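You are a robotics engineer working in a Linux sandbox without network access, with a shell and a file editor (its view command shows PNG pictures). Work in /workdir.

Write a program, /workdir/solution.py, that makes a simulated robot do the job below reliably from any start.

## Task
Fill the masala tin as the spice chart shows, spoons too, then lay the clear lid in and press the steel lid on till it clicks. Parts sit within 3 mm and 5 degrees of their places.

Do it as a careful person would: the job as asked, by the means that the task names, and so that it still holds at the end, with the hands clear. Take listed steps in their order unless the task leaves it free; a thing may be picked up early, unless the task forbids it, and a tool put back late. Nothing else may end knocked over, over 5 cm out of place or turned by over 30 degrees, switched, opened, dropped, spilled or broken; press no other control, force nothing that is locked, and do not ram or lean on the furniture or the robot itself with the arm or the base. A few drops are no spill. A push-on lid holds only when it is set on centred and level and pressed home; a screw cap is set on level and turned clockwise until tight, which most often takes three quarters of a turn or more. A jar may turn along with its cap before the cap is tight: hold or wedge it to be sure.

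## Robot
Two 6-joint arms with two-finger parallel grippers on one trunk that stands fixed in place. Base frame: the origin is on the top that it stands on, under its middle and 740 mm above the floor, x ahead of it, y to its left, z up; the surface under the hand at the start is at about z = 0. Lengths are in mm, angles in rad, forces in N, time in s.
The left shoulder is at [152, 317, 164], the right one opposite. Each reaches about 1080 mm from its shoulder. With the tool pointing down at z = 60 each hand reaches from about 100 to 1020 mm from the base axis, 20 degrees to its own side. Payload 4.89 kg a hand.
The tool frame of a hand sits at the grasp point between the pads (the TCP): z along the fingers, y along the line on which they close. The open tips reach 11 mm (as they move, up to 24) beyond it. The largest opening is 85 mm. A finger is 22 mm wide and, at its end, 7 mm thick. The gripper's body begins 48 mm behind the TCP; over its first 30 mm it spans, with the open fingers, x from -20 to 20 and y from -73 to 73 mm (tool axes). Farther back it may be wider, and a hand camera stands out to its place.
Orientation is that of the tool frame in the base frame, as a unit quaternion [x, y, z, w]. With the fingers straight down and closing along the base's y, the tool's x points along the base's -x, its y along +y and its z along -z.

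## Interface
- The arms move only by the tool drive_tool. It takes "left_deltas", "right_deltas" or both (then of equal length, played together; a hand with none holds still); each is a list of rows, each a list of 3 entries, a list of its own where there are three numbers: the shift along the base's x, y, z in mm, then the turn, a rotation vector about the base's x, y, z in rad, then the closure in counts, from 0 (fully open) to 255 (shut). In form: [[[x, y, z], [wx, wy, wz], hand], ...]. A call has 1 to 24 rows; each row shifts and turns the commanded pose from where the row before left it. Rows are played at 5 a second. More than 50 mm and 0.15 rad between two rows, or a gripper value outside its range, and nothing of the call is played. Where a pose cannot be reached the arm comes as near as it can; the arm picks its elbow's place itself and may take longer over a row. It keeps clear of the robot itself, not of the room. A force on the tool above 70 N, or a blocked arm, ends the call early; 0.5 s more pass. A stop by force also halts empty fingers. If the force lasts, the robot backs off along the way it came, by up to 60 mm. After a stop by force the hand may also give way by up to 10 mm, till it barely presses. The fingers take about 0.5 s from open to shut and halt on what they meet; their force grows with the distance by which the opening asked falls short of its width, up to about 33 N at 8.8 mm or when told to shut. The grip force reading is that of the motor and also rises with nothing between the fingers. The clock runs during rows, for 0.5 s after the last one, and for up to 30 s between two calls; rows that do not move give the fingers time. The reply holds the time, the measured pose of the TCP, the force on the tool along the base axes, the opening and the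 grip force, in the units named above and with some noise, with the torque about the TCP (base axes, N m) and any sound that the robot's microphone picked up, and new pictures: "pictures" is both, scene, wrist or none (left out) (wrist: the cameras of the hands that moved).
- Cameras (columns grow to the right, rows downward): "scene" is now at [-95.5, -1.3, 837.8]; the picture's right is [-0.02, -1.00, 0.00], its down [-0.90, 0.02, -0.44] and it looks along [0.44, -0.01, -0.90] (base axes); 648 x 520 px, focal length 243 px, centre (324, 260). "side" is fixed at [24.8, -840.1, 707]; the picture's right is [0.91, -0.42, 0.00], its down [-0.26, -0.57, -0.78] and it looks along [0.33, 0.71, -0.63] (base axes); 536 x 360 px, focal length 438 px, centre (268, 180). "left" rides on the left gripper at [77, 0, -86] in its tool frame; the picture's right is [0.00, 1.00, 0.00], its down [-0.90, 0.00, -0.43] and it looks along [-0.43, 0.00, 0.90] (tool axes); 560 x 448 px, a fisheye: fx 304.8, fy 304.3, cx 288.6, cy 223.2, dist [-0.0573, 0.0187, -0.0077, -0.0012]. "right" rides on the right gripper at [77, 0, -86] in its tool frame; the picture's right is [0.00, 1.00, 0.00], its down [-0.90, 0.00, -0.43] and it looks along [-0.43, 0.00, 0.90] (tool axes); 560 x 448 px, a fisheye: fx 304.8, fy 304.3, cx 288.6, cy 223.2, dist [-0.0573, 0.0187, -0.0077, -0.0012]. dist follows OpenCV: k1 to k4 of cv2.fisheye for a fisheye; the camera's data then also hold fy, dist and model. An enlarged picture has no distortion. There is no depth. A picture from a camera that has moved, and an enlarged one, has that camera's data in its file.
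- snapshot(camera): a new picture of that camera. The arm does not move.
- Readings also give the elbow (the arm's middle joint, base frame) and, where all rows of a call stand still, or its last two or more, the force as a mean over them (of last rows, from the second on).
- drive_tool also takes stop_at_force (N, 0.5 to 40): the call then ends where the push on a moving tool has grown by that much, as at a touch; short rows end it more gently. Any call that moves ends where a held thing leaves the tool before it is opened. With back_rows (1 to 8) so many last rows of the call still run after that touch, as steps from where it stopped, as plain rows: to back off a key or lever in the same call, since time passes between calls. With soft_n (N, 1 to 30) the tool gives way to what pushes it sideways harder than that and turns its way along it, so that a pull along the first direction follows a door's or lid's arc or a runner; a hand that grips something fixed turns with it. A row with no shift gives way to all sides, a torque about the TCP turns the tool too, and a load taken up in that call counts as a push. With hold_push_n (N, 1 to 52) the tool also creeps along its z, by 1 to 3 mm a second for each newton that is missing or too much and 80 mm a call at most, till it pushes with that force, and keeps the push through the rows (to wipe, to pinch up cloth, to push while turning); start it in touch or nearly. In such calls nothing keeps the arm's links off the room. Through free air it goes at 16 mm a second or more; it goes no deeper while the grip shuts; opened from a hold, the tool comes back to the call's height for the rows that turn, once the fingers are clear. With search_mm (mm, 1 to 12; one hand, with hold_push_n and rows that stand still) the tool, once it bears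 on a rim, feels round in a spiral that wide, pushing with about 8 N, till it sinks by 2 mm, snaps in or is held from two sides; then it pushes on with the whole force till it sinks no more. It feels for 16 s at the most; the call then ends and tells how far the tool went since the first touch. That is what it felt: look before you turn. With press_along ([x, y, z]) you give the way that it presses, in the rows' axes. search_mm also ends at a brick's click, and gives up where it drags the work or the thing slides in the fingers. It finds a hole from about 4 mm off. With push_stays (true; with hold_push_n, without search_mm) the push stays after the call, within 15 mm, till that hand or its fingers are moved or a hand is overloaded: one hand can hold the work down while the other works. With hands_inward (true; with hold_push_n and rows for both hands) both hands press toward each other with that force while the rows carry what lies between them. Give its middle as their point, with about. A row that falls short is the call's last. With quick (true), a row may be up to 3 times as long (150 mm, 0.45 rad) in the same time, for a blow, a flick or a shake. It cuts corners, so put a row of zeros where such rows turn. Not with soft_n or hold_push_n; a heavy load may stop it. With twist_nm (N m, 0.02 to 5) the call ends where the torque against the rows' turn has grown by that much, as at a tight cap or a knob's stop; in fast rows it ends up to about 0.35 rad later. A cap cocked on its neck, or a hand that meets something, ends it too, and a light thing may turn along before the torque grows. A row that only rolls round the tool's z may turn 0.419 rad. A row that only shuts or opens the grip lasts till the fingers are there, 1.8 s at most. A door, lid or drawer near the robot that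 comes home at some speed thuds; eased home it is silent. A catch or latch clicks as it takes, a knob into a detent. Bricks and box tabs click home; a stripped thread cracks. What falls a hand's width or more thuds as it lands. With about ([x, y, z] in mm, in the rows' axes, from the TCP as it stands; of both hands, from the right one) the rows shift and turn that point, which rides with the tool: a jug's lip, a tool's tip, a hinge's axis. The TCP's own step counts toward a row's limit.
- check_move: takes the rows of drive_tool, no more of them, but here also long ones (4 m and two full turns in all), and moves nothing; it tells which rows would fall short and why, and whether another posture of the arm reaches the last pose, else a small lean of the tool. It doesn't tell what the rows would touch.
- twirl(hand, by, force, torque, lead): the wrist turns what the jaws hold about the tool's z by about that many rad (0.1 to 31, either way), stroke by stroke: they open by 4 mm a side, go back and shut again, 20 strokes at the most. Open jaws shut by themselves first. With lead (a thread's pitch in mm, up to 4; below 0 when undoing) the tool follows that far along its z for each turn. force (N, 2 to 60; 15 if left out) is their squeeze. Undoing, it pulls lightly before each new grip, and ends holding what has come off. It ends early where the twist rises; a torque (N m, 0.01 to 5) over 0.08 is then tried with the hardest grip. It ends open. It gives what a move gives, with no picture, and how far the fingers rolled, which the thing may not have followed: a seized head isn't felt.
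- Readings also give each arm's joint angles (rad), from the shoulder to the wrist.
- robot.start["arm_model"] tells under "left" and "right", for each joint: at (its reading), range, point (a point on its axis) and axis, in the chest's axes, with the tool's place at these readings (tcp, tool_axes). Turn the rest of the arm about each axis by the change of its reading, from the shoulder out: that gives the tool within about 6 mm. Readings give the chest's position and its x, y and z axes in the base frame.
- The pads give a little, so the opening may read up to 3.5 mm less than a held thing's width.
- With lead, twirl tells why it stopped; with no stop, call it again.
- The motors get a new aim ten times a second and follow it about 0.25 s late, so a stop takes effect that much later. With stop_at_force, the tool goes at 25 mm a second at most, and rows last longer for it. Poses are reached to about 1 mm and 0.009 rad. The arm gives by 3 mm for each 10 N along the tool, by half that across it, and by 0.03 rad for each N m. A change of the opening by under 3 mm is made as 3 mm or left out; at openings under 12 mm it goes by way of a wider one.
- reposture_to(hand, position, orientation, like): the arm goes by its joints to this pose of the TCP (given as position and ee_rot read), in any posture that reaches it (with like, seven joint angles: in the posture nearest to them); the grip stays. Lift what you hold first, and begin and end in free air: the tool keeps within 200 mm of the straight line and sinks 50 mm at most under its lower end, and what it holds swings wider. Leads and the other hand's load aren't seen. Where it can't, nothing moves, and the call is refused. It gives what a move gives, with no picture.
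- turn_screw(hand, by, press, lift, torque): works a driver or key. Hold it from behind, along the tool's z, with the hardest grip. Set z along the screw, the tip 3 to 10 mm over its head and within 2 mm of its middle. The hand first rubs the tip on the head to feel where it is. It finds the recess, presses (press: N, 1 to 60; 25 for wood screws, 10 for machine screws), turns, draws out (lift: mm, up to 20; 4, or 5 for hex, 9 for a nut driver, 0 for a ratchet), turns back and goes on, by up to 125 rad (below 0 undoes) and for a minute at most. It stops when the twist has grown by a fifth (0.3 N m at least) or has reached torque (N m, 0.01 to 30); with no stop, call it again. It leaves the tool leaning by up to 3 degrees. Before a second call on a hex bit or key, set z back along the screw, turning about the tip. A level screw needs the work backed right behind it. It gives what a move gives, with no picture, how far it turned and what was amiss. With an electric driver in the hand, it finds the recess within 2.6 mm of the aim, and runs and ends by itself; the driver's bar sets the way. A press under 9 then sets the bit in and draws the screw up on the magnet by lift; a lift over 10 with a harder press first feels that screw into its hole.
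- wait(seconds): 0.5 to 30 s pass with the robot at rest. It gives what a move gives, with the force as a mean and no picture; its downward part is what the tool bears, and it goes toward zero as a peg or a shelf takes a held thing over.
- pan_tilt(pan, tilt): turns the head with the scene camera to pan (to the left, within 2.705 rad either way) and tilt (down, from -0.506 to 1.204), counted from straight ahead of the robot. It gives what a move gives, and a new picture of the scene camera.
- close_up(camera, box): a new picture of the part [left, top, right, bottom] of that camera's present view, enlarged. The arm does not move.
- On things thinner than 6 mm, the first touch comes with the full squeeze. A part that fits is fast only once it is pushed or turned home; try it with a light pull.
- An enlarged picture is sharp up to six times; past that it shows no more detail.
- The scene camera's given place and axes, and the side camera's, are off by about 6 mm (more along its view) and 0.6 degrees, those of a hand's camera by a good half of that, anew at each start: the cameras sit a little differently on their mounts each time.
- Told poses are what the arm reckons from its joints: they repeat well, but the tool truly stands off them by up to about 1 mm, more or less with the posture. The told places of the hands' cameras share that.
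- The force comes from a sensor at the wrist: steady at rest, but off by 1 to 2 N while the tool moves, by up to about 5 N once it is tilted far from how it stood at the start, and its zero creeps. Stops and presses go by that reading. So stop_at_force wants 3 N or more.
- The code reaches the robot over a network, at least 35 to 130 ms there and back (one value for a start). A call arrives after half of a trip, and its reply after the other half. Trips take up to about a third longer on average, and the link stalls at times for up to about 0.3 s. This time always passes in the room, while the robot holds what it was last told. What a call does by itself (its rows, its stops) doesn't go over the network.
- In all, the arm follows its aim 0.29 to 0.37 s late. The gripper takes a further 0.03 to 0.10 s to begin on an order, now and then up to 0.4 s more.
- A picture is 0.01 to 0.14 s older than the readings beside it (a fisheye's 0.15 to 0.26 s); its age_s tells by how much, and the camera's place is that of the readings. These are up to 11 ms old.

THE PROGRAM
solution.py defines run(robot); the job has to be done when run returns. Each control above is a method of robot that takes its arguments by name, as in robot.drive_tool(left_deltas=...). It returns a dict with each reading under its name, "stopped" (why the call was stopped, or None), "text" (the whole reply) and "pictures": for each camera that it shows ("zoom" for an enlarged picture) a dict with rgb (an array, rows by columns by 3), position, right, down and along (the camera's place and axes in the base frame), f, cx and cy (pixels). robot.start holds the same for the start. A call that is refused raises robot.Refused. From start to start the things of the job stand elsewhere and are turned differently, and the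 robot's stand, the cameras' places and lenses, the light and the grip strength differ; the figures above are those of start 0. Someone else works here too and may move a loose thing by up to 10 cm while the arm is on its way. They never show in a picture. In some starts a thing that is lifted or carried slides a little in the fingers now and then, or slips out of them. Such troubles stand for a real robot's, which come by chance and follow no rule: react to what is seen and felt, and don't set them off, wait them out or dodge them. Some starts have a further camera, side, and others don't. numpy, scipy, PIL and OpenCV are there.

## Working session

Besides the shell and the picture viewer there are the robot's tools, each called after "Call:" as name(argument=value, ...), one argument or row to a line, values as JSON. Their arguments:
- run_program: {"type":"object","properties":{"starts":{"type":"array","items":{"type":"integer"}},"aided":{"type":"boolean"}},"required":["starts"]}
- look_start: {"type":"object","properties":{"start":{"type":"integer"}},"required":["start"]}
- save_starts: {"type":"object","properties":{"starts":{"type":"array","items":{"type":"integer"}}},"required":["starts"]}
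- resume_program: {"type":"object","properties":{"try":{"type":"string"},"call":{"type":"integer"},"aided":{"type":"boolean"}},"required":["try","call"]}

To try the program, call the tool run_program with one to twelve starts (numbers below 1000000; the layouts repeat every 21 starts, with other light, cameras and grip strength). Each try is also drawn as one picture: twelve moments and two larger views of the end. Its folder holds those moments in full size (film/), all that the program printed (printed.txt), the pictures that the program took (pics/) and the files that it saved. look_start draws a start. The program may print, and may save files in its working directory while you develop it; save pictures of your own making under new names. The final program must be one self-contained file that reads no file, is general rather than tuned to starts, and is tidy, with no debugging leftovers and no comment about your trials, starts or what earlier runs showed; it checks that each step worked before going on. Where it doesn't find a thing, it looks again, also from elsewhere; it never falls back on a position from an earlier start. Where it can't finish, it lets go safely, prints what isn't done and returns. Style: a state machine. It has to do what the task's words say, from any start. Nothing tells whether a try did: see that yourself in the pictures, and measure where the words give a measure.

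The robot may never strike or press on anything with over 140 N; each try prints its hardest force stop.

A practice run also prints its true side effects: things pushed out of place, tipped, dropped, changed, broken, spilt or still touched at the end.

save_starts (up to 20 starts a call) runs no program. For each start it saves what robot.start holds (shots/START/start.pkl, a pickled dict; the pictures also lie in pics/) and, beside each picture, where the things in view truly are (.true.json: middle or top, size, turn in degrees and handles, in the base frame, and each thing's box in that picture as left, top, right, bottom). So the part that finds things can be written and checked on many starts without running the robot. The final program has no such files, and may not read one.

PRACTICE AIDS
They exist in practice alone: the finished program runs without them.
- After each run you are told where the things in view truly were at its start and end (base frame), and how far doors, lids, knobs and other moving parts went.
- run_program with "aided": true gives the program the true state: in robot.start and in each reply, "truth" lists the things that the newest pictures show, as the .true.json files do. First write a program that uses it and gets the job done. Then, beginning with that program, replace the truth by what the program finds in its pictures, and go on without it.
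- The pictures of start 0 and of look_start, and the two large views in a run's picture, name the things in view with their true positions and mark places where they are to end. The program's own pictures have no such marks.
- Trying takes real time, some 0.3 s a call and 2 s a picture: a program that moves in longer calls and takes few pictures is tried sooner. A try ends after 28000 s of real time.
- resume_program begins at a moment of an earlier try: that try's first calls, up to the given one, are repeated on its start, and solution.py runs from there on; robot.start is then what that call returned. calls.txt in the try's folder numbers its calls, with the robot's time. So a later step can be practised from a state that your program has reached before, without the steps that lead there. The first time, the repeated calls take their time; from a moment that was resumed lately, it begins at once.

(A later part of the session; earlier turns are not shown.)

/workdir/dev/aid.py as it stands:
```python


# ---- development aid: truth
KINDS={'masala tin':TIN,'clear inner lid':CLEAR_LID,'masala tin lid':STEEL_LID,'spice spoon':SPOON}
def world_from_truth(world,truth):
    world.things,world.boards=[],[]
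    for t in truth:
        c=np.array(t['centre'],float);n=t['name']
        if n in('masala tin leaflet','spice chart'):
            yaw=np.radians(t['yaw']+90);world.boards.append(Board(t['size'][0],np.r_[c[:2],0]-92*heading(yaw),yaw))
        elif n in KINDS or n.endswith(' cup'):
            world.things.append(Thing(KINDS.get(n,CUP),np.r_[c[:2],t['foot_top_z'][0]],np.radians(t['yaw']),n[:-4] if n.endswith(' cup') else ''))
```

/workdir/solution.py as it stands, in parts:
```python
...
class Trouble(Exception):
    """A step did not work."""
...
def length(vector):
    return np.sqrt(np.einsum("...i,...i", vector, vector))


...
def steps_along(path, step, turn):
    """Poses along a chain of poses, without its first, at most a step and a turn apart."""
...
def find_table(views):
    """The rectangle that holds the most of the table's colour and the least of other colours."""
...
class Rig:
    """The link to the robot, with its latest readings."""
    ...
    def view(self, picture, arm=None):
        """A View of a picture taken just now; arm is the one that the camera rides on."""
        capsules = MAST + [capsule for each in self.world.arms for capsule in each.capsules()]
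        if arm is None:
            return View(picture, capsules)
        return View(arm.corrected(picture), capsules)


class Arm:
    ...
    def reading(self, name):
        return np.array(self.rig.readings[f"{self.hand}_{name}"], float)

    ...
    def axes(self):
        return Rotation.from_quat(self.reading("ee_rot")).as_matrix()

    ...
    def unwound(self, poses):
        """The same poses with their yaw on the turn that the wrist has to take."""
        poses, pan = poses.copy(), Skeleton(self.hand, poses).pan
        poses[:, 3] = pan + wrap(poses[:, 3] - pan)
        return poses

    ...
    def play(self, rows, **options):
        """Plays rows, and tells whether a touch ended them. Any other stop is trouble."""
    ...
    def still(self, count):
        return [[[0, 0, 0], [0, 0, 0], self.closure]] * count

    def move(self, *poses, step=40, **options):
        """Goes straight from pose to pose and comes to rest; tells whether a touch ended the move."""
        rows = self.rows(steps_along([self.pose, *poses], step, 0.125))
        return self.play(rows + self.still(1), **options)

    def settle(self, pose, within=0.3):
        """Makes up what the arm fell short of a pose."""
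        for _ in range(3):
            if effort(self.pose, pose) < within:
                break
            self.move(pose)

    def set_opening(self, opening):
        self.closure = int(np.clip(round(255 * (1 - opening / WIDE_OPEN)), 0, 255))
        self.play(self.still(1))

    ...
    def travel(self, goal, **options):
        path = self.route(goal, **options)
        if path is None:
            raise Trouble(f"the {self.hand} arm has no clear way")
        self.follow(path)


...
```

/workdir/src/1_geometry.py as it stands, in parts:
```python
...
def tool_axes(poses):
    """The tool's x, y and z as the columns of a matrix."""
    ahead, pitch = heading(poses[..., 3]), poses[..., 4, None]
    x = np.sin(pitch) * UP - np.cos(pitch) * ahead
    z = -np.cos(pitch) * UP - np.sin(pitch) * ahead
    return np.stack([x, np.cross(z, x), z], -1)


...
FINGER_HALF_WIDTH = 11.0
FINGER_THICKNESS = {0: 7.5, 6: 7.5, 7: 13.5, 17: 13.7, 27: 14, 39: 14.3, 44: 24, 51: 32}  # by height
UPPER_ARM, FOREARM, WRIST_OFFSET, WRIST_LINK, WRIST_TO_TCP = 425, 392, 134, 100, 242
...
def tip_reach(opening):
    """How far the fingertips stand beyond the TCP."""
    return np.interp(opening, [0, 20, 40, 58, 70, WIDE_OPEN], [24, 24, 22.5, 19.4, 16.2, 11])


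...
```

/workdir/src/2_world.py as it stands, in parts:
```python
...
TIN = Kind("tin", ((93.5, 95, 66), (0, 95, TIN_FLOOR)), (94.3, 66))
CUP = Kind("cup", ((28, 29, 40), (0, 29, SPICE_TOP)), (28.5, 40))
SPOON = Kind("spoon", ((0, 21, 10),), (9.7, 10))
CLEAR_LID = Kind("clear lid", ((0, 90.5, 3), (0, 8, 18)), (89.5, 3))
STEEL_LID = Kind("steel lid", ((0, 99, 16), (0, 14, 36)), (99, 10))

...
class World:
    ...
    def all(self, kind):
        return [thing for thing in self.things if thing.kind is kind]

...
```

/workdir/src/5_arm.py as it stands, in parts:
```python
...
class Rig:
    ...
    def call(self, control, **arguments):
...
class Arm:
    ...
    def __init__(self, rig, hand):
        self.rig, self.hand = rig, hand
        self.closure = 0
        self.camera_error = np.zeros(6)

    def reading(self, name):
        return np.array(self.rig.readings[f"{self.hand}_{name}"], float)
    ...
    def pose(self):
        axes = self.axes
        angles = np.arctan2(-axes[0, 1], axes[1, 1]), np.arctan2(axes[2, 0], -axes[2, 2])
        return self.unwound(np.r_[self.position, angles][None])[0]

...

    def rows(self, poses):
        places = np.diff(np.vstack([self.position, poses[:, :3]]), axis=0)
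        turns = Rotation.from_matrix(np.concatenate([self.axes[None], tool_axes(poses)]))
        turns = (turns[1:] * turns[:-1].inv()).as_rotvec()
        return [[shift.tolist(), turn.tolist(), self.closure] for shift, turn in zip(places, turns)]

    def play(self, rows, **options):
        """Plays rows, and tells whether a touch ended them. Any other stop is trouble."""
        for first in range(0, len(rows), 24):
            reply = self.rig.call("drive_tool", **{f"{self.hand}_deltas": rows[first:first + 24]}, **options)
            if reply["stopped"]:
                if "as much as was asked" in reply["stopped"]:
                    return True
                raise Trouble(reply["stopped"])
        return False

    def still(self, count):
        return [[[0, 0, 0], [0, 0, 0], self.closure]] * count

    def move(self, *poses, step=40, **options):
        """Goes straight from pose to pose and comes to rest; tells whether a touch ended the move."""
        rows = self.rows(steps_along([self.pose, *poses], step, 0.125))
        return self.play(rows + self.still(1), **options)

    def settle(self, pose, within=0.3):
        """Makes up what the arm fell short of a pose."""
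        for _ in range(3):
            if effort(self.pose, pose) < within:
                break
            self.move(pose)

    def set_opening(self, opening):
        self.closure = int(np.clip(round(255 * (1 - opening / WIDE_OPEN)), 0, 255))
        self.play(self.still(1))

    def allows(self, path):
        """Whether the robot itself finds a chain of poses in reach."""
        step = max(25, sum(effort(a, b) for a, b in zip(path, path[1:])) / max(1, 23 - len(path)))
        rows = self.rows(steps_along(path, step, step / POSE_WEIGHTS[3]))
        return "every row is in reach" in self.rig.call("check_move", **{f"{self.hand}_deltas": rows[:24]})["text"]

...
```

```bash
cd /workdir; df -h . | tail -1; cut -c1-170 runs/009_start0/printed.txt | tail -22
python3 - <<'E'
s=open('src/1_geometry.py').read()
s=s.replace("[24, 23.8, 22, 18.8, 16, 11]","[24, 24, 22.5, 19.4, 16.2, 11]").replace("{0: 7.5, 6: 7.5, 10: 13.5, 19: 13.5, 28: 13.5, 38: 13.5, 44: 26, 51: 32}","{0: 7.5, 6: 7.5, 7: 13.5, 17: 13.7, 27: 14, 39: 14.3, 44: 24, 51: 32}")
open('src/1_geometry.py','w').write(s)
s=open('src/2_world.py').read()
s=s.replace("((0, 90.5, 4), (0, 8, 18))","((0, 90.5, 3), (0, 8, 18))").replace("((0, 99, 18), (0, 14, 36))","((0, 99, 16), (0, 14, 36))")
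open('src/2_world.py','w').write(s)
E
cat > /tmp/probe.py <<'E'
def run(robot):
    np.set_printoptions(suppress=True,precision=2,linewidth=200)
    rig=Rig(robot);W=rig.world;L,R=W.arms
    W.table=find_table([rig.view(robot.start['pictures']['scene'])]);W.table.high[0]+=150
    world_from_truth(W,robot.start['truth'])
    tin=W.all(TIN)[0];cups={c.spice:c for c in W.all(CUP)}
    def P(a,xy,z,yaw=0):return a.unwound(np.array([[xy[0],xy[1],z,yaw,0.]]))[0]
    def err(a,p):return np.r_[a.position-p[:3],1000*Rotation.from_matrix(a.axes@tool_axes(p).T).as_rotvec()]
    rng=np.random.default_rng(1)
    for k in range(5):
        xy=tin.place[:2]+rng.uniform(-60,60,2);yaw=rng.uniform(-1,2)
        p=P(R,xy,190,yaw);R.travel(p);print('travel',err(R,p))
        for j in range(3):R.move(p);print('  again',err(R,p))
        R.play(R.still(3));print('  still',err(R,p))
        for z in(160,140,120):
            p=P(R,xy,z,yaw);R.move(p,step=3,stop_at_force=4);print('  down',err(R,p))
    c=cups['turmeric'];R.set_opening(15)
    for depth in(4,12):
        R.travel(P(R,c.place,85));R.move(P(R,c.place,40-depth+24));R.settle(P(R,c.place,40-depth+24))
        for w in(20,24,28,32,36,40,44):
            R.set_opening(w);R.play(R.still(2));print('depth',depth,'asked',w,'reads',R.opening,R.reading('gripper_force'),R.reading('force'))
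            if R.opening<w-2.5:break
        R.set_opening(15);R.move(P(R,c.place,85))
E
cat src/*.py dev/aid.py /tmp/probe.py > solution.py
```

```text
/dev/vda        252G  1.8G   80G   3% /
outside t 7.4 [287.2, -204.2, 30.3] F [0.2, 0.1, -0.1] T [-0.01, -0.01, 0.0] w 57.3 33.1 None {}
lifted t 10.1 [288.5, -204.3, 89.5] F [0.5, -0.1, -0.5] T [0.0, 0.09, 0.0] w 57.6 32.1 None {}
   truth [([289.0, -203.0, 68.0], 3, [46.0, 90.0])]
STOP stopped in row 2 (right hand): the force on the tool changed by as much as was asked; the commanded pose now lies on the row's line, as far along as the tool got
set t 12.7 [288.8, -204.1, 39.4] F [0.2, -0.2, -0.5] T [0.04, 0.01, 0.01] w 57.6 32.8 stopped in row 2 (right hand): the force on the tool changed by as much as was asked
   truth [([289.0, -204.0, 20.0], 0, [0.0, 40.0])]
in t 17.4 [288.2, -203.6, 50.0] F [-0.3, 0.1, 0.0] T [-0.03, -0.03, 0.0] w 12.0 0.1 None {}
inside 190 t 18.5 [288.2, -203.6, 50.2] F [-0.1, -0.1, 0.1] T [0.01, -0.01, 0.01] w 22.1 0.0 None {}
inside 175 t 19.4 [288.2, -203.6, 50.2] F [-0.1, 0.0, 0.3] T [0.0, -0.01, 0.01] w 26.9 0.0 None {}
inside 160 t 20.5 [288.2, -203.6, 50.0] F [0.0, -0.1, -0.5] T [0.02, 0.0, 0.01] w 32.0 0.1 None {}
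inside 140 t 21.7 [288.1, -203.6, 49.8] F [0.2, 0.1, -0.4] T [-0.04, 0.04, 0.01] w 39.2 0.0 None {}
lifted t 25.4 [288.0, -204.6, 70.3] F [0.1, 0.5, -0.4] T [-0.09, 0.02, -0.01] w 39.2 0.0 None {}
   truth [([289.0, -204.0, 41.0], 1, [20.0, 62.0])]
   truth [([290.0, -203.0, 20.0], 0, [0.0, 40.0])]
pinch t 32.9 [288.5, -176.7, 50.6] F [-0.6, -0.5, 3.0] T [-0.18, 0.06, -0.04] w 5.1 30.8 None {}
   truth [([288.0, -202.0, 21.0], 1, [0.0, 41.0])]
lifted t 35.5 [287.7, -175.4, 88.8] F [0.2, 0.2, -1.2] T [-0.02, 0.03, -0.01] w 5.1 30.4 None {}
   truth [([288.0, -200.0, 58.0], 3, [36.0, 80.0])]
STOP stopped in row 5 (right hand): the force on the tool changed by as much as was asked; the commanded pose now lies on the row's line, as far along as the tool got
set t 38.5 [289.0, -176.1, 51.6] F [0.4, 0.3, 0.3] T [-0.04, 0.05, 0.0] w 5.1 30.5 stopped in row 5 (right hand): the force on the tool changed by as much as was asked; t
open t 40.0 [288.9, -176.1, 51.5] F [0.7, 0.2, -0.4] T [-0.02, 0.09, 0.01] w 6.1 0.0 None {}
   truth [([288.0, -202.0, 20.0], 0, [0.0, 40.0])]
```

Call:
run_program(
  starts=[0],
  aided=true,
)

```text
start 0: the program ran to its end; ended at 131 s after 90 calls; force stops 0; side effects: none; picture: runs/015_start0/film.png
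truly, at the start (base frame, mm): masala tin middle [300.0, 27.0, 33.0], turned -90.0 degrees; salt cup middle [454.0, -195.0, 20.0], turned -123.0 degrees; turmeric cup middle [288.0, -204.0, 20.0], turned -134.0 degrees; mustard cup middle [506.0, 125.0, 20.0], turned -104.0 degrees; coriander cup middle [128.0, 239.0, 20.0], turned -9.0 degrees; chilli cup middle [145.0, 83.0, 20.0], turned -47.0 degrees; cardamom cup middle [319.0, 175.0, 20.0], turned 91.0 degrees; cumin cup middle [451.0, -62.0, 20.0], turned -159.0 degrees; spice spoon middle [203.0, -96.0, 5.0], turned -8.0 degrees; spice spoon middle [301.0, 473.0, 5.0], turned -162.0 degrees; clear inner lid middle [331.0, 313.0, 9.0], turned -179.0 degrees; masala tin lid middle [338.0, -436.0, 18.0], turned 4.0 degrees; spice chart middle [625.0, -144.0, 133.0], turned -83.0 degrees; masala tin leaflet middle [662.0, 247.0, 133.0], turned -90.0 degrees
truly, at the end (base frame, mm): masala tin middle [300.0, 27.0, 33.0], turned -90.0 degrees; salt cup middle [454.0, -195.0, 20.0], turned -123.0 degrees; turmeric cup middle [288.0, -211.0, 20.0], turned -132.0 degrees; mustard cup middle [506.0, 125.0, 20.0], turned -104.0 degrees; coriander cup middle [128.0, 239.0, 20.0], turned -9.0 degrees; chilli cup middle [145.0, 83.0, 20.0], turned -47.0 degrees; cardamom cup middle [319.0, 175.0, 20.0], turned 91.0 degrees; cumin cup middle [451.0, -62.0, 20.0], turned -159.0 degrees; spice spoon middle [203.0, -96.0, 5.0], turned -8.0 degrees; spice spoon middle [301.0, 473.0, 5.0], turned -162.0 degrees; clear inner lid middle [331.0, 313.0, 9.0], turned -179.0 degrees; masala tin lid middle [338.0, -436.0, 18.0], turned 4.0 degrees; spice chart middle [625.0, -144.0, 133.0], turned -83.0 degrees
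[-0.22 -0.46  0.1  -1.36  2.48 -0.07]
  again [ 0.88  0.54  0.2  -1.36  2.48 -0.07]
  again [-0.22 -0.46  0.    0.24 -6.32 -0.07]
  again [-0.32  0.54  0.   -1.36  2.48 -0.07]
  still [-0.32  0.54  0.   -1.36  2.48 -0.07]
  down [-0.32  0.64  0.   -1.36  2.48 -0.07]
  down [-0.22 -0.16  0.1   8.48 -6.64 -0.07]
  down [-0.42 -0.26 -0.4  -1.36  2.48 -0.07]
travel [-0.14  0.08  0.1  -2.25  1.71 -1.18]
  again [-0.14  0.08  0.1  -4.23  1.44 -1.18]
  again [-0.24 -0.02  0.1   7.29 -9.11  7.02]
  again [-0.14  0.08  0.   -4.23  1.44 -1.18]
  still [-0.14  0.08  0.1  -3.96 -0.54 -1.18]
  down [-0.14  0.08  0.3  -3.96 -0.54 -1.18]
  down [-0.14 -0.42 -0.6   6.85  9.   -1.18]
  down [ 0.26  0.18  0.   -4.23  1.44 -1.18]
travel [-0.12  0.4   0.5   7.6  -3.77  2.31]
  again [-0.02 -0.3  -0.6  -3.15 -3.17  2.31]
  again [-0.12 -0.3   0.3  -1.91  5.68  2.31]
  again [ 0.08  0.6   0.5  -1.26 -2.53 -5.91]
  still [ 0.08  0.6   0.5  -1.26 -2.53 -5.91]
  down [ 0.08 -0.7  -1.2   6.96 -1.88  2.95]
  down [ 0.38  0.2   0.3  -2.55  7.59  2.95]
  down [-0.02  0.2   0.3  -3.15 -3.17 -5.91]
travel [-0.91  0.28 -0.9   5.72  1.82 -2.57]
  again [ 0.39  0.18  0.2  -4.51 -5.63  7.57]
  again [ 0.39 -0.92  0.2  -3.12  3.21 -2.57]
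  again [-0.81  0.28 -0.2   5.12  3.72 -2.57]
  still [-0.81  0.28 -0.2   3.21  3.12 -0.66]
  down [ 0.19  0.48  0.2  -1.3  -2.51 -0.66]
  down [-0.01  0.28 -0.3  -1.3  -2.51 -0.66]
  down [ 0.79 -0.12  0.3  -1.81  5.72 -0.66]
travel [-0.37 -0.11 -0.2   1.91 -2.09  0.39]
  again [-0.37 -0.11 -0.3   1.91 -2.09  2.38]
  again [ 0.63 -0.21  0.3   1.91 -2.09  2.38]
  again [-0.47 -0.01  0.1  -6.17 -3.72 -5.61]
  still [-0.57 -0.01  0.2  -6.08 -1.73 -5.61]
  down [ 1.23  0.19  0.1   1.91 -2.09  2.38]
  down [-0.37  0.39  0.    0.27  5.99  2.38]
  down [-0.07 -0.21 -0.1   1.91 -2.09  2.38]
depth 4 asked 20 reads 20.3 0.1 [0.7 0.  0.2]
depth 4 asked 24 reads 24.3 0.1 [ 0.7 -0.1  0. ]
depth 4 asked 28 reads 28.5 0.0 [ 0.7  0.2 -0.3]
depth 4 asked 32 reads 32.3 0.0 [0.6 0.1 0. ]
depth 4 asked 36 reads 36.0 0.1 [ 0.7 -0.1 -0.5]
depth 4 asked 40 reads 40.8 0.0 [ 0.7  0.  -0.4]
depth 4 asked 44 reads 44.5 0.1 [-0.1 -0.1  5.1]
depth 12 asked 20 reads 19.2 8.9 [ 1.1 13.1 54.4]
depth 12 asked 24 reads 23.7 7.9 [-1.2 11.  55.8]
depth 12 asked 28 reads 26.9 2.2 [-0.6  9.8 54.8]
depth 12 asked 32 reads 31.7 3.3 [ 0.2  9.6 53.8]
depth 12 asked 36 reads 36.5 0.1 [ 0.2 -0.3 -0.5]
depth 12 asked 40 reads 40.8 0.2 [-0.3 -0.7  2.1]
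depth 12 asked 44 reads 44.8 0.1 [-0.4  0.   0.3]
```

```bash
cd /workdir; python3 - <<'E'
s=open('src/5_arm.py').read()
a=s.index("    def rows(self, poses):");b=s.index("    def set_opening")
s=s[:a]+'''    def rows(self, poses):
        shifts = np.diff(np.vstack([self.aim[:3], poses[:, :3]]), axis=0)
        turns = Rotation.from_matrix(np.concatenate([self.aim_axes[None], tool_axes(poses)]))
        turns = (turns[1:] * turns[:-1].inv()).as_rotvec()
        return [[shift.tolist(), turn.tolist(), self.closure] for shift, turn in zip(shifts, turns)]

    def still(self, count):
        return [[[0, 0, 0], [0, 0, 0], self.closure]] * count

    def drive(self, rows, **options):
        return self.rig.call("drive_tool", **{f"{self.hand}_deltas": rows}, **options)

    def take_aim(self, pose=None):
        """Notes the pose that the arm is told to hold, which the next rows start from.

        The readings tell it too, but coarsely, so they are blended in unless they are far from it.
        """
        self.aim, self.aim_axes = self.position, self.axes
        if pose is not None:
            slip = Rotation.from_matrix(self.axes @ tool_axes(pose).T).as_rotvec()
            if length(self.position - pose[:3]) < 3 and length(slip) < 0.03:
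                self.aim = pose[:3] + 0.2 * (self.position - pose[:3])
                self.aim_axes = Rotation.from_rotvec(0.2 * slip).as_matrix() @ tool_axes(pose)

    def move(self, *poses, step=40, **options):
        """Goes straight from pose to pose and comes to rest; tells whether a touch ended the move."""
        path = [self.pose, *poses]
        poses = steps_along(path, step, 0.125)
        rows = self.rows(poses) + self.still(1)
        for first in range(0, len(rows), 24):
            stop = self.drive(rows[first:first + 24], **options)["stopped"]
            if stop and "as much as was asked" in stop:
                fine = steps_along(path, 0.1, 0.01)
                self.take_aim(fine[np.argmin(length(fine[:, :3] - self.position))])
                return True
            if stop:
                self.take_aim()
                raise Trouble(stop)
        self.take_aim(poses[-1])
        return False

'''+s[b:]
s=s.replace("        self.play(self.still(1))\n","        self.drive(self.still(1))\n")
s=s.replace("        self.camera_error = np.zeros(6)\n","        self.camera_error = np.zeros(6)\n        self.take_aim()\n")
s=s.replace("self.aim[:3]","self.aim")
open('src/5_arm.py','w').write(s)
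E
cat > /tmp/probe.py <<'E'
def run(robot):
    np.set_printoptions(suppress=True,precision=2,linewidth=200)
    rig=Rig(robot);W=rig.world;L,R=W.arms
    W.table=find_table([rig.view(robot.start['pictures']['scene'])]);W.table.high[0]+=150
    world_from_truth(W,robot.start['truth'])
    tin=W.all(TIN)[0];cups={c.spice:c for c in W.all(CUP)}
    def P(a,xy,z,yaw=0):return a.unwound(np.array([[xy[0],xy[1],z,yaw,0.]]))[0]
    def err(a,p):return np.r_[a.position-p[:3],1000*Rotation.from_matrix(a.axes@tool_axes(p).T).as_rotvec()]
    def true(a,name):
        r=rig.call('snapshot',camera=a.hand)
        return [np.array(t['centre'],float) for t in r['truth'] if t['name']==name][0]
    rng=np.random.default_rng(1);E=[]
    for k in range(8):
        xy=tin.place[:2]+rng.uniform(-60,60,2);yaw=rng.uniform(-1,2)
        p=P(R,xy,190,yaw);R.travel(p);E.append(err(R,p))
        for z in(160,120):
            p=P(R,xy,z,yaw);R.move(p,step=3,stop_at_force=4);E.append(err(R,p))
    print('rms',np.sqrt(np.mean(np.square(E),0)),'max',np.abs(E).max(0))
    R.set_opening(0)
    for name,top,far in(('turmeric cup',40,24),('masala tin',66,90)):
        c=true(R,name);R.travel(P(R,c,top+50))
        for depth,ax in((4,0),(4,1),(12,0),(12,1)):
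            out=[]
            for sg in(1,-1,1,-1):
                c=true(R,name);d=np.eye(3)[ax]*sg*(far+rng.uniform(0,1)-(5 if (depth,ax)==(12,1) else 0));z=top-depth+24
                R.move(P(R,c,z),step=10);R.move(P(R,c+d*.6,z),step=10);R.move(P(R,c+d,z),step=2)
                out.append(abs((R.position-true(R,name))[ax]))
            print(name,'depth',depth,'axis','xy'[ax],np.array(out),np.mean(out).round(2))
        R.move(P(R,true(R,name),z),P(R,c,top+50))
E
cat src/*.py dev/aid.py /tmp/probe.py > solution.py
```

```text
(no output)
```

Call:
run_program(
  starts=[0],
  aided=true,
)

```text
start 0: the program ran to its end; ended at 314 s after 203 calls; force stops 0; side effects: none; picture: runs/016_start0/film.png
truly, at the start (base frame, mm): masala tin middle [300.0, 27.0, 33.0], turned -90.0 degrees; salt cup middle [454.0, -195.0, 20.0], turned -123.0 degrees; turmeric cup middle [288.0, -204.0, 20.0], turned -134.0 degrees; mustard cup middle [506.0, 125.0, 20.0], turned -104.0 degrees; coriander cup middle [128.0, 239.0, 20.0], turned -9.0 degrees; chilli cup middle [145.0, 83.0, 20.0], turned -47.0 degrees; cardamom cup middle [319.0, 175.0, 20.0], turned 91.0 degrees; cumin cup middle [451.0, -62.0, 20.0], turned -159.0 degrees; spice spoon middle [203.0, -96.0, 5.0], turned -8.0 degrees; spice spoon middle [301.0, 473.0, 5.0], turned -162.0 degrees; clear inner lid middle [331.0, 313.0, 9.0], turned -179.0 degrees; masala tin lid middle [338.0, -436.0, 18.0], turned 4.0 degrees; spice chart middle [625.0, -144.0, 133.0], turned -83.0 degrees; masala tin leaflet middle [662.0, 247.0, 133.0], turned -90.0 degrees
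truly, at the end (base frame, mm): masala tin middle [298.0, 27.0, 33.0], turned -90.0 degrees; salt cup middle [454.0, -195.0, 20.0], turned -123.0 degrees; turmeric cup middle [290.0, -205.0, 20.0], turned -129.0 degrees; mustard cup middle [506.0, 125.0, 20.0], turned -104.0 degrees; coriander cup middle [128.0, 239.0, 20.0], turned -9.0 degrees; chilli cup middle [145.0, 83.0, 20.0], turned -47.0 degrees; cardamom cup middle [319.0, 175.0, 20.0], turned 91.0 degrees; cumin cup middle [451.0, -62.0, 20.0], turned -159.0 degrees; spice spoon middle [203.0, -96.0, 5.0], turned -8.0 degrees; spice spoon middle [301.0, 473.0, 5.0], turned -162.0 degrees; clear inner lid middle [331.0, 313.0, 9.0], turned -179.0 degrees; masala tin lid middle [338.0, -436.0, 18.0], turned 4.0 degrees; spice chart middle [625.0, -144.0, 133.0], turned -83.0 degrees; masala tin leaflet middle [662.0, 247.0, 133.0], turned -90.0 degrees
rms [0.62 0.51 0.71 3.07 2.29 2.48] max [1.78 0.98 1.3  6.69 3.81 4.84]
turmeric cup depth 4 axis x [13.5 13.6 13.5 13.6] 13.55
turmeric cup depth 4 axis y [17.6 17.5 16.5 16.9] 17.12
turmeric cup depth 12 axis x [14.  13.4 14.1 13.6] 13.78
turmeric cup depth 12 axis y [12.  12.6 12.4 12.4] 12.35
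masala tin depth 4 axis x [80.3 80.2 80.4 80.5] 80.35
masala tin depth 4 axis y [84.9 85.3 85.  84.8] 85.0
masala tin depth 12 axis x [80.9 80.7 80.6 80.3] 80.62
masala tin depth 12 axis y [79.  79.6 78.7 78.8] 79.03
```

```bash
cd /workdir; cat > /tmp/probe.py <<'E'
def run(robot):
    np.set_printoptions(suppress=True,precision=2,linewidth=200)
    rig=Rig(robot);W=rig.world;L,R=W.arms
    def go(d,n=1,**o):
        R.drive([[(np.array(d,float)/n).tolist(),[0,0,0],0]]*n+R.still(1),**o)
    p0=R.position;tot=np.zeros(3)
    for name,d,k in(('x',[.3,0,0],10),('y',[0,.3,0],10),('z',[0,0,-.3],10)):
        out=[]
        for i in range(k):
            go(d);tot+=d;out.append(R.position-p0-tot)
        print(name);print(np.array(out).T)
    rng=np.random.default_rng(0)
    for tag,o,n in(('plain',{},2),('guard',dict(stop_at_force=4),10)):
        out=[]
        for i in range(14):
            d=rng.uniform(-25,25,3)-tot*.3;go(d,n,**o);tot+=d;out.append(R.position-p0-tot)
        print(tag);print(np.array(out).T)
E
cat src/*.py dev/aid.py /tmp/probe.py > solution.py
```

```text
(no output)
```

Call:
run_program(
  starts=[0],
  aided=true,
)

```text
start 0: the program ran to its end; ended at 94 s after 58 calls; force stops 0; side effects: none; picture: runs/017_start0/film.png
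truly, at the start (base frame, mm): masala tin middle [300.0, 27.0, 33.0], turned -90.0 degrees; salt cup middle [454.0, -195.0, 20.0], turned -123.0 degrees; turmeric cup middle [288.0, -204.0, 20.0], turned -134.0 degrees; mustard cup middle [506.0, 125.0, 20.0], turned -104.0 degrees; coriander cup middle [128.0, 239.0, 20.0], turned -9.0 degrees; chilli cup middle [145.0, 83.0, 20.0], turned -47.0 degrees; cardamom cup middle [319.0, 175.0, 20.0], turned 91.0 degrees; cumin cup middle [451.0, -62.0, 20.0], turned -159.0 degrees; spice spoon middle [203.0, -96.0, 5.0], turned -8.0 degrees; spice spoon middle [301.0, 473.0, 5.0], turned -162.0 degrees; clear inner lid middle [331.0, 313.0, 9.0], turned -179.0 degrees; masala tin lid middle [338.0, -436.0, 18.0], turned 4.0 degrees; spice chart middle [625.0, -144.0, 133.0], turned -83.0 degrees; masala tin leaflet middle [662.0, 247.0, 133.0], turned -90.0 degrees
truly, at the end (base frame, mm): masala tin middle [300.0, 27.0, 33.0], turned -90.0 degrees; salt cup middle [454.0, -195.0, 20.0], turned -123.0 degrees; turmeric cup middle [288.0, -204.0, 20.0], turned -134.0 degrees; mustard cup middle [506.0, 125.0, 20.0], turned -104.0 degrees; coriander cup middle [128.0, 239.0, 20.0], turned -9.0 degrees; chilli cup middle [145.0, 83.0, 20.0], turned -47.0 degrees; cardamom cup middle [319.0, 175.0, 20.0], turned 91.0 degrees; cumin cup middle [451.0, -62.0, 20.0], turned -159.0 degrees; spice spoon middle [203.0, -96.0, 5.0], turned -8.0 degrees; spice spoon middle [301.0, 473.0, 5.0], turned -162.0 degrees; clear inner lid middle [331.0, 313.0, 9.0], turned -179.0 degrees; masala tin lid middle [338.0, -436.0, 18.0], turned 4.0 degrees; spice chart middle [625.0, -144.0, 133.0], turned -83.0 degrees; masala tin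 leaflet middle [662.0, 247.0, 133.0], turned -90.0 degrees
x
[[-0.3 -0.6  0.3 -0.1 -0.4  0.2 -0.1 -0.4  0.3  0. ]
 [ 0.   0.  -0.2 -0.2 -0.2 -0.1 -0.1 -0.1 -0.2 -0.1]
 [ 0.   0.   0.   0.   0.   0.   0.   0.  -0.2 -0.1]]
y
[[ 0.   0.2  0.2  0.2  0.2  0.2  0.2  0.2  0.   0.1]
 [-0.4  0.5  0.2 -0.1  0.4  0.1 -0.2 -0.5  0.1 -0.2]
 [-0.2 -0.3 -0.3 -0.3 -0.1 -0.1 -0.1 -0.1 -0.2 -0.2]]
z
[[ 0.1  0.1  0.   0.   0.  -0.1 -0.1 -0.1 -0.2 -0.2]
 [-0.2 -0.2 -0.3 -0.3 -0.3 -0.1 -0.1 -0.1 -0.1 -0.1]
 [ 0.1  0.4 -0.2  0.2  0.5 -0.2  0.2  0.5 -0.2  0.1]]
plain
[[ 0.05  0.21  0.51  0.19  0.43 -0.08  0.08 -0.2   0.55  0.38 -0.18  0.04  0.27 -0.32]
 [-0.49 -0.08 -0.13  0.03  0.03 -0.59 -0.42 -0.51 -0.14  0.37 -0.22  0.12 -0.1   0.04]
 [ 0.25  0.1  -0.05  0.52  0.29  0.38  0.09 -0.17 -0.36 -0.2  -0.07  0.01 -0.28  0.35]]
guard
[[-0.43 -0.17 -0.29  0.21  0.04 -0.43 -0.77 -0.87  0.19 -0.28 -0.55 -1.11 -0.64 -0.04]
 [ 0.27 -0.48  0.55  0.09  0.23  0.11  0.22 -0.21 -0.54 -0.56 -0.19 -0.46 -0.12 -0.69]
 [ 0.44  0.91  1.    1.2   1.35  1.73  2.06  1.14  0.65  1.73  1.67  0.93  0.87  1.14]]
```

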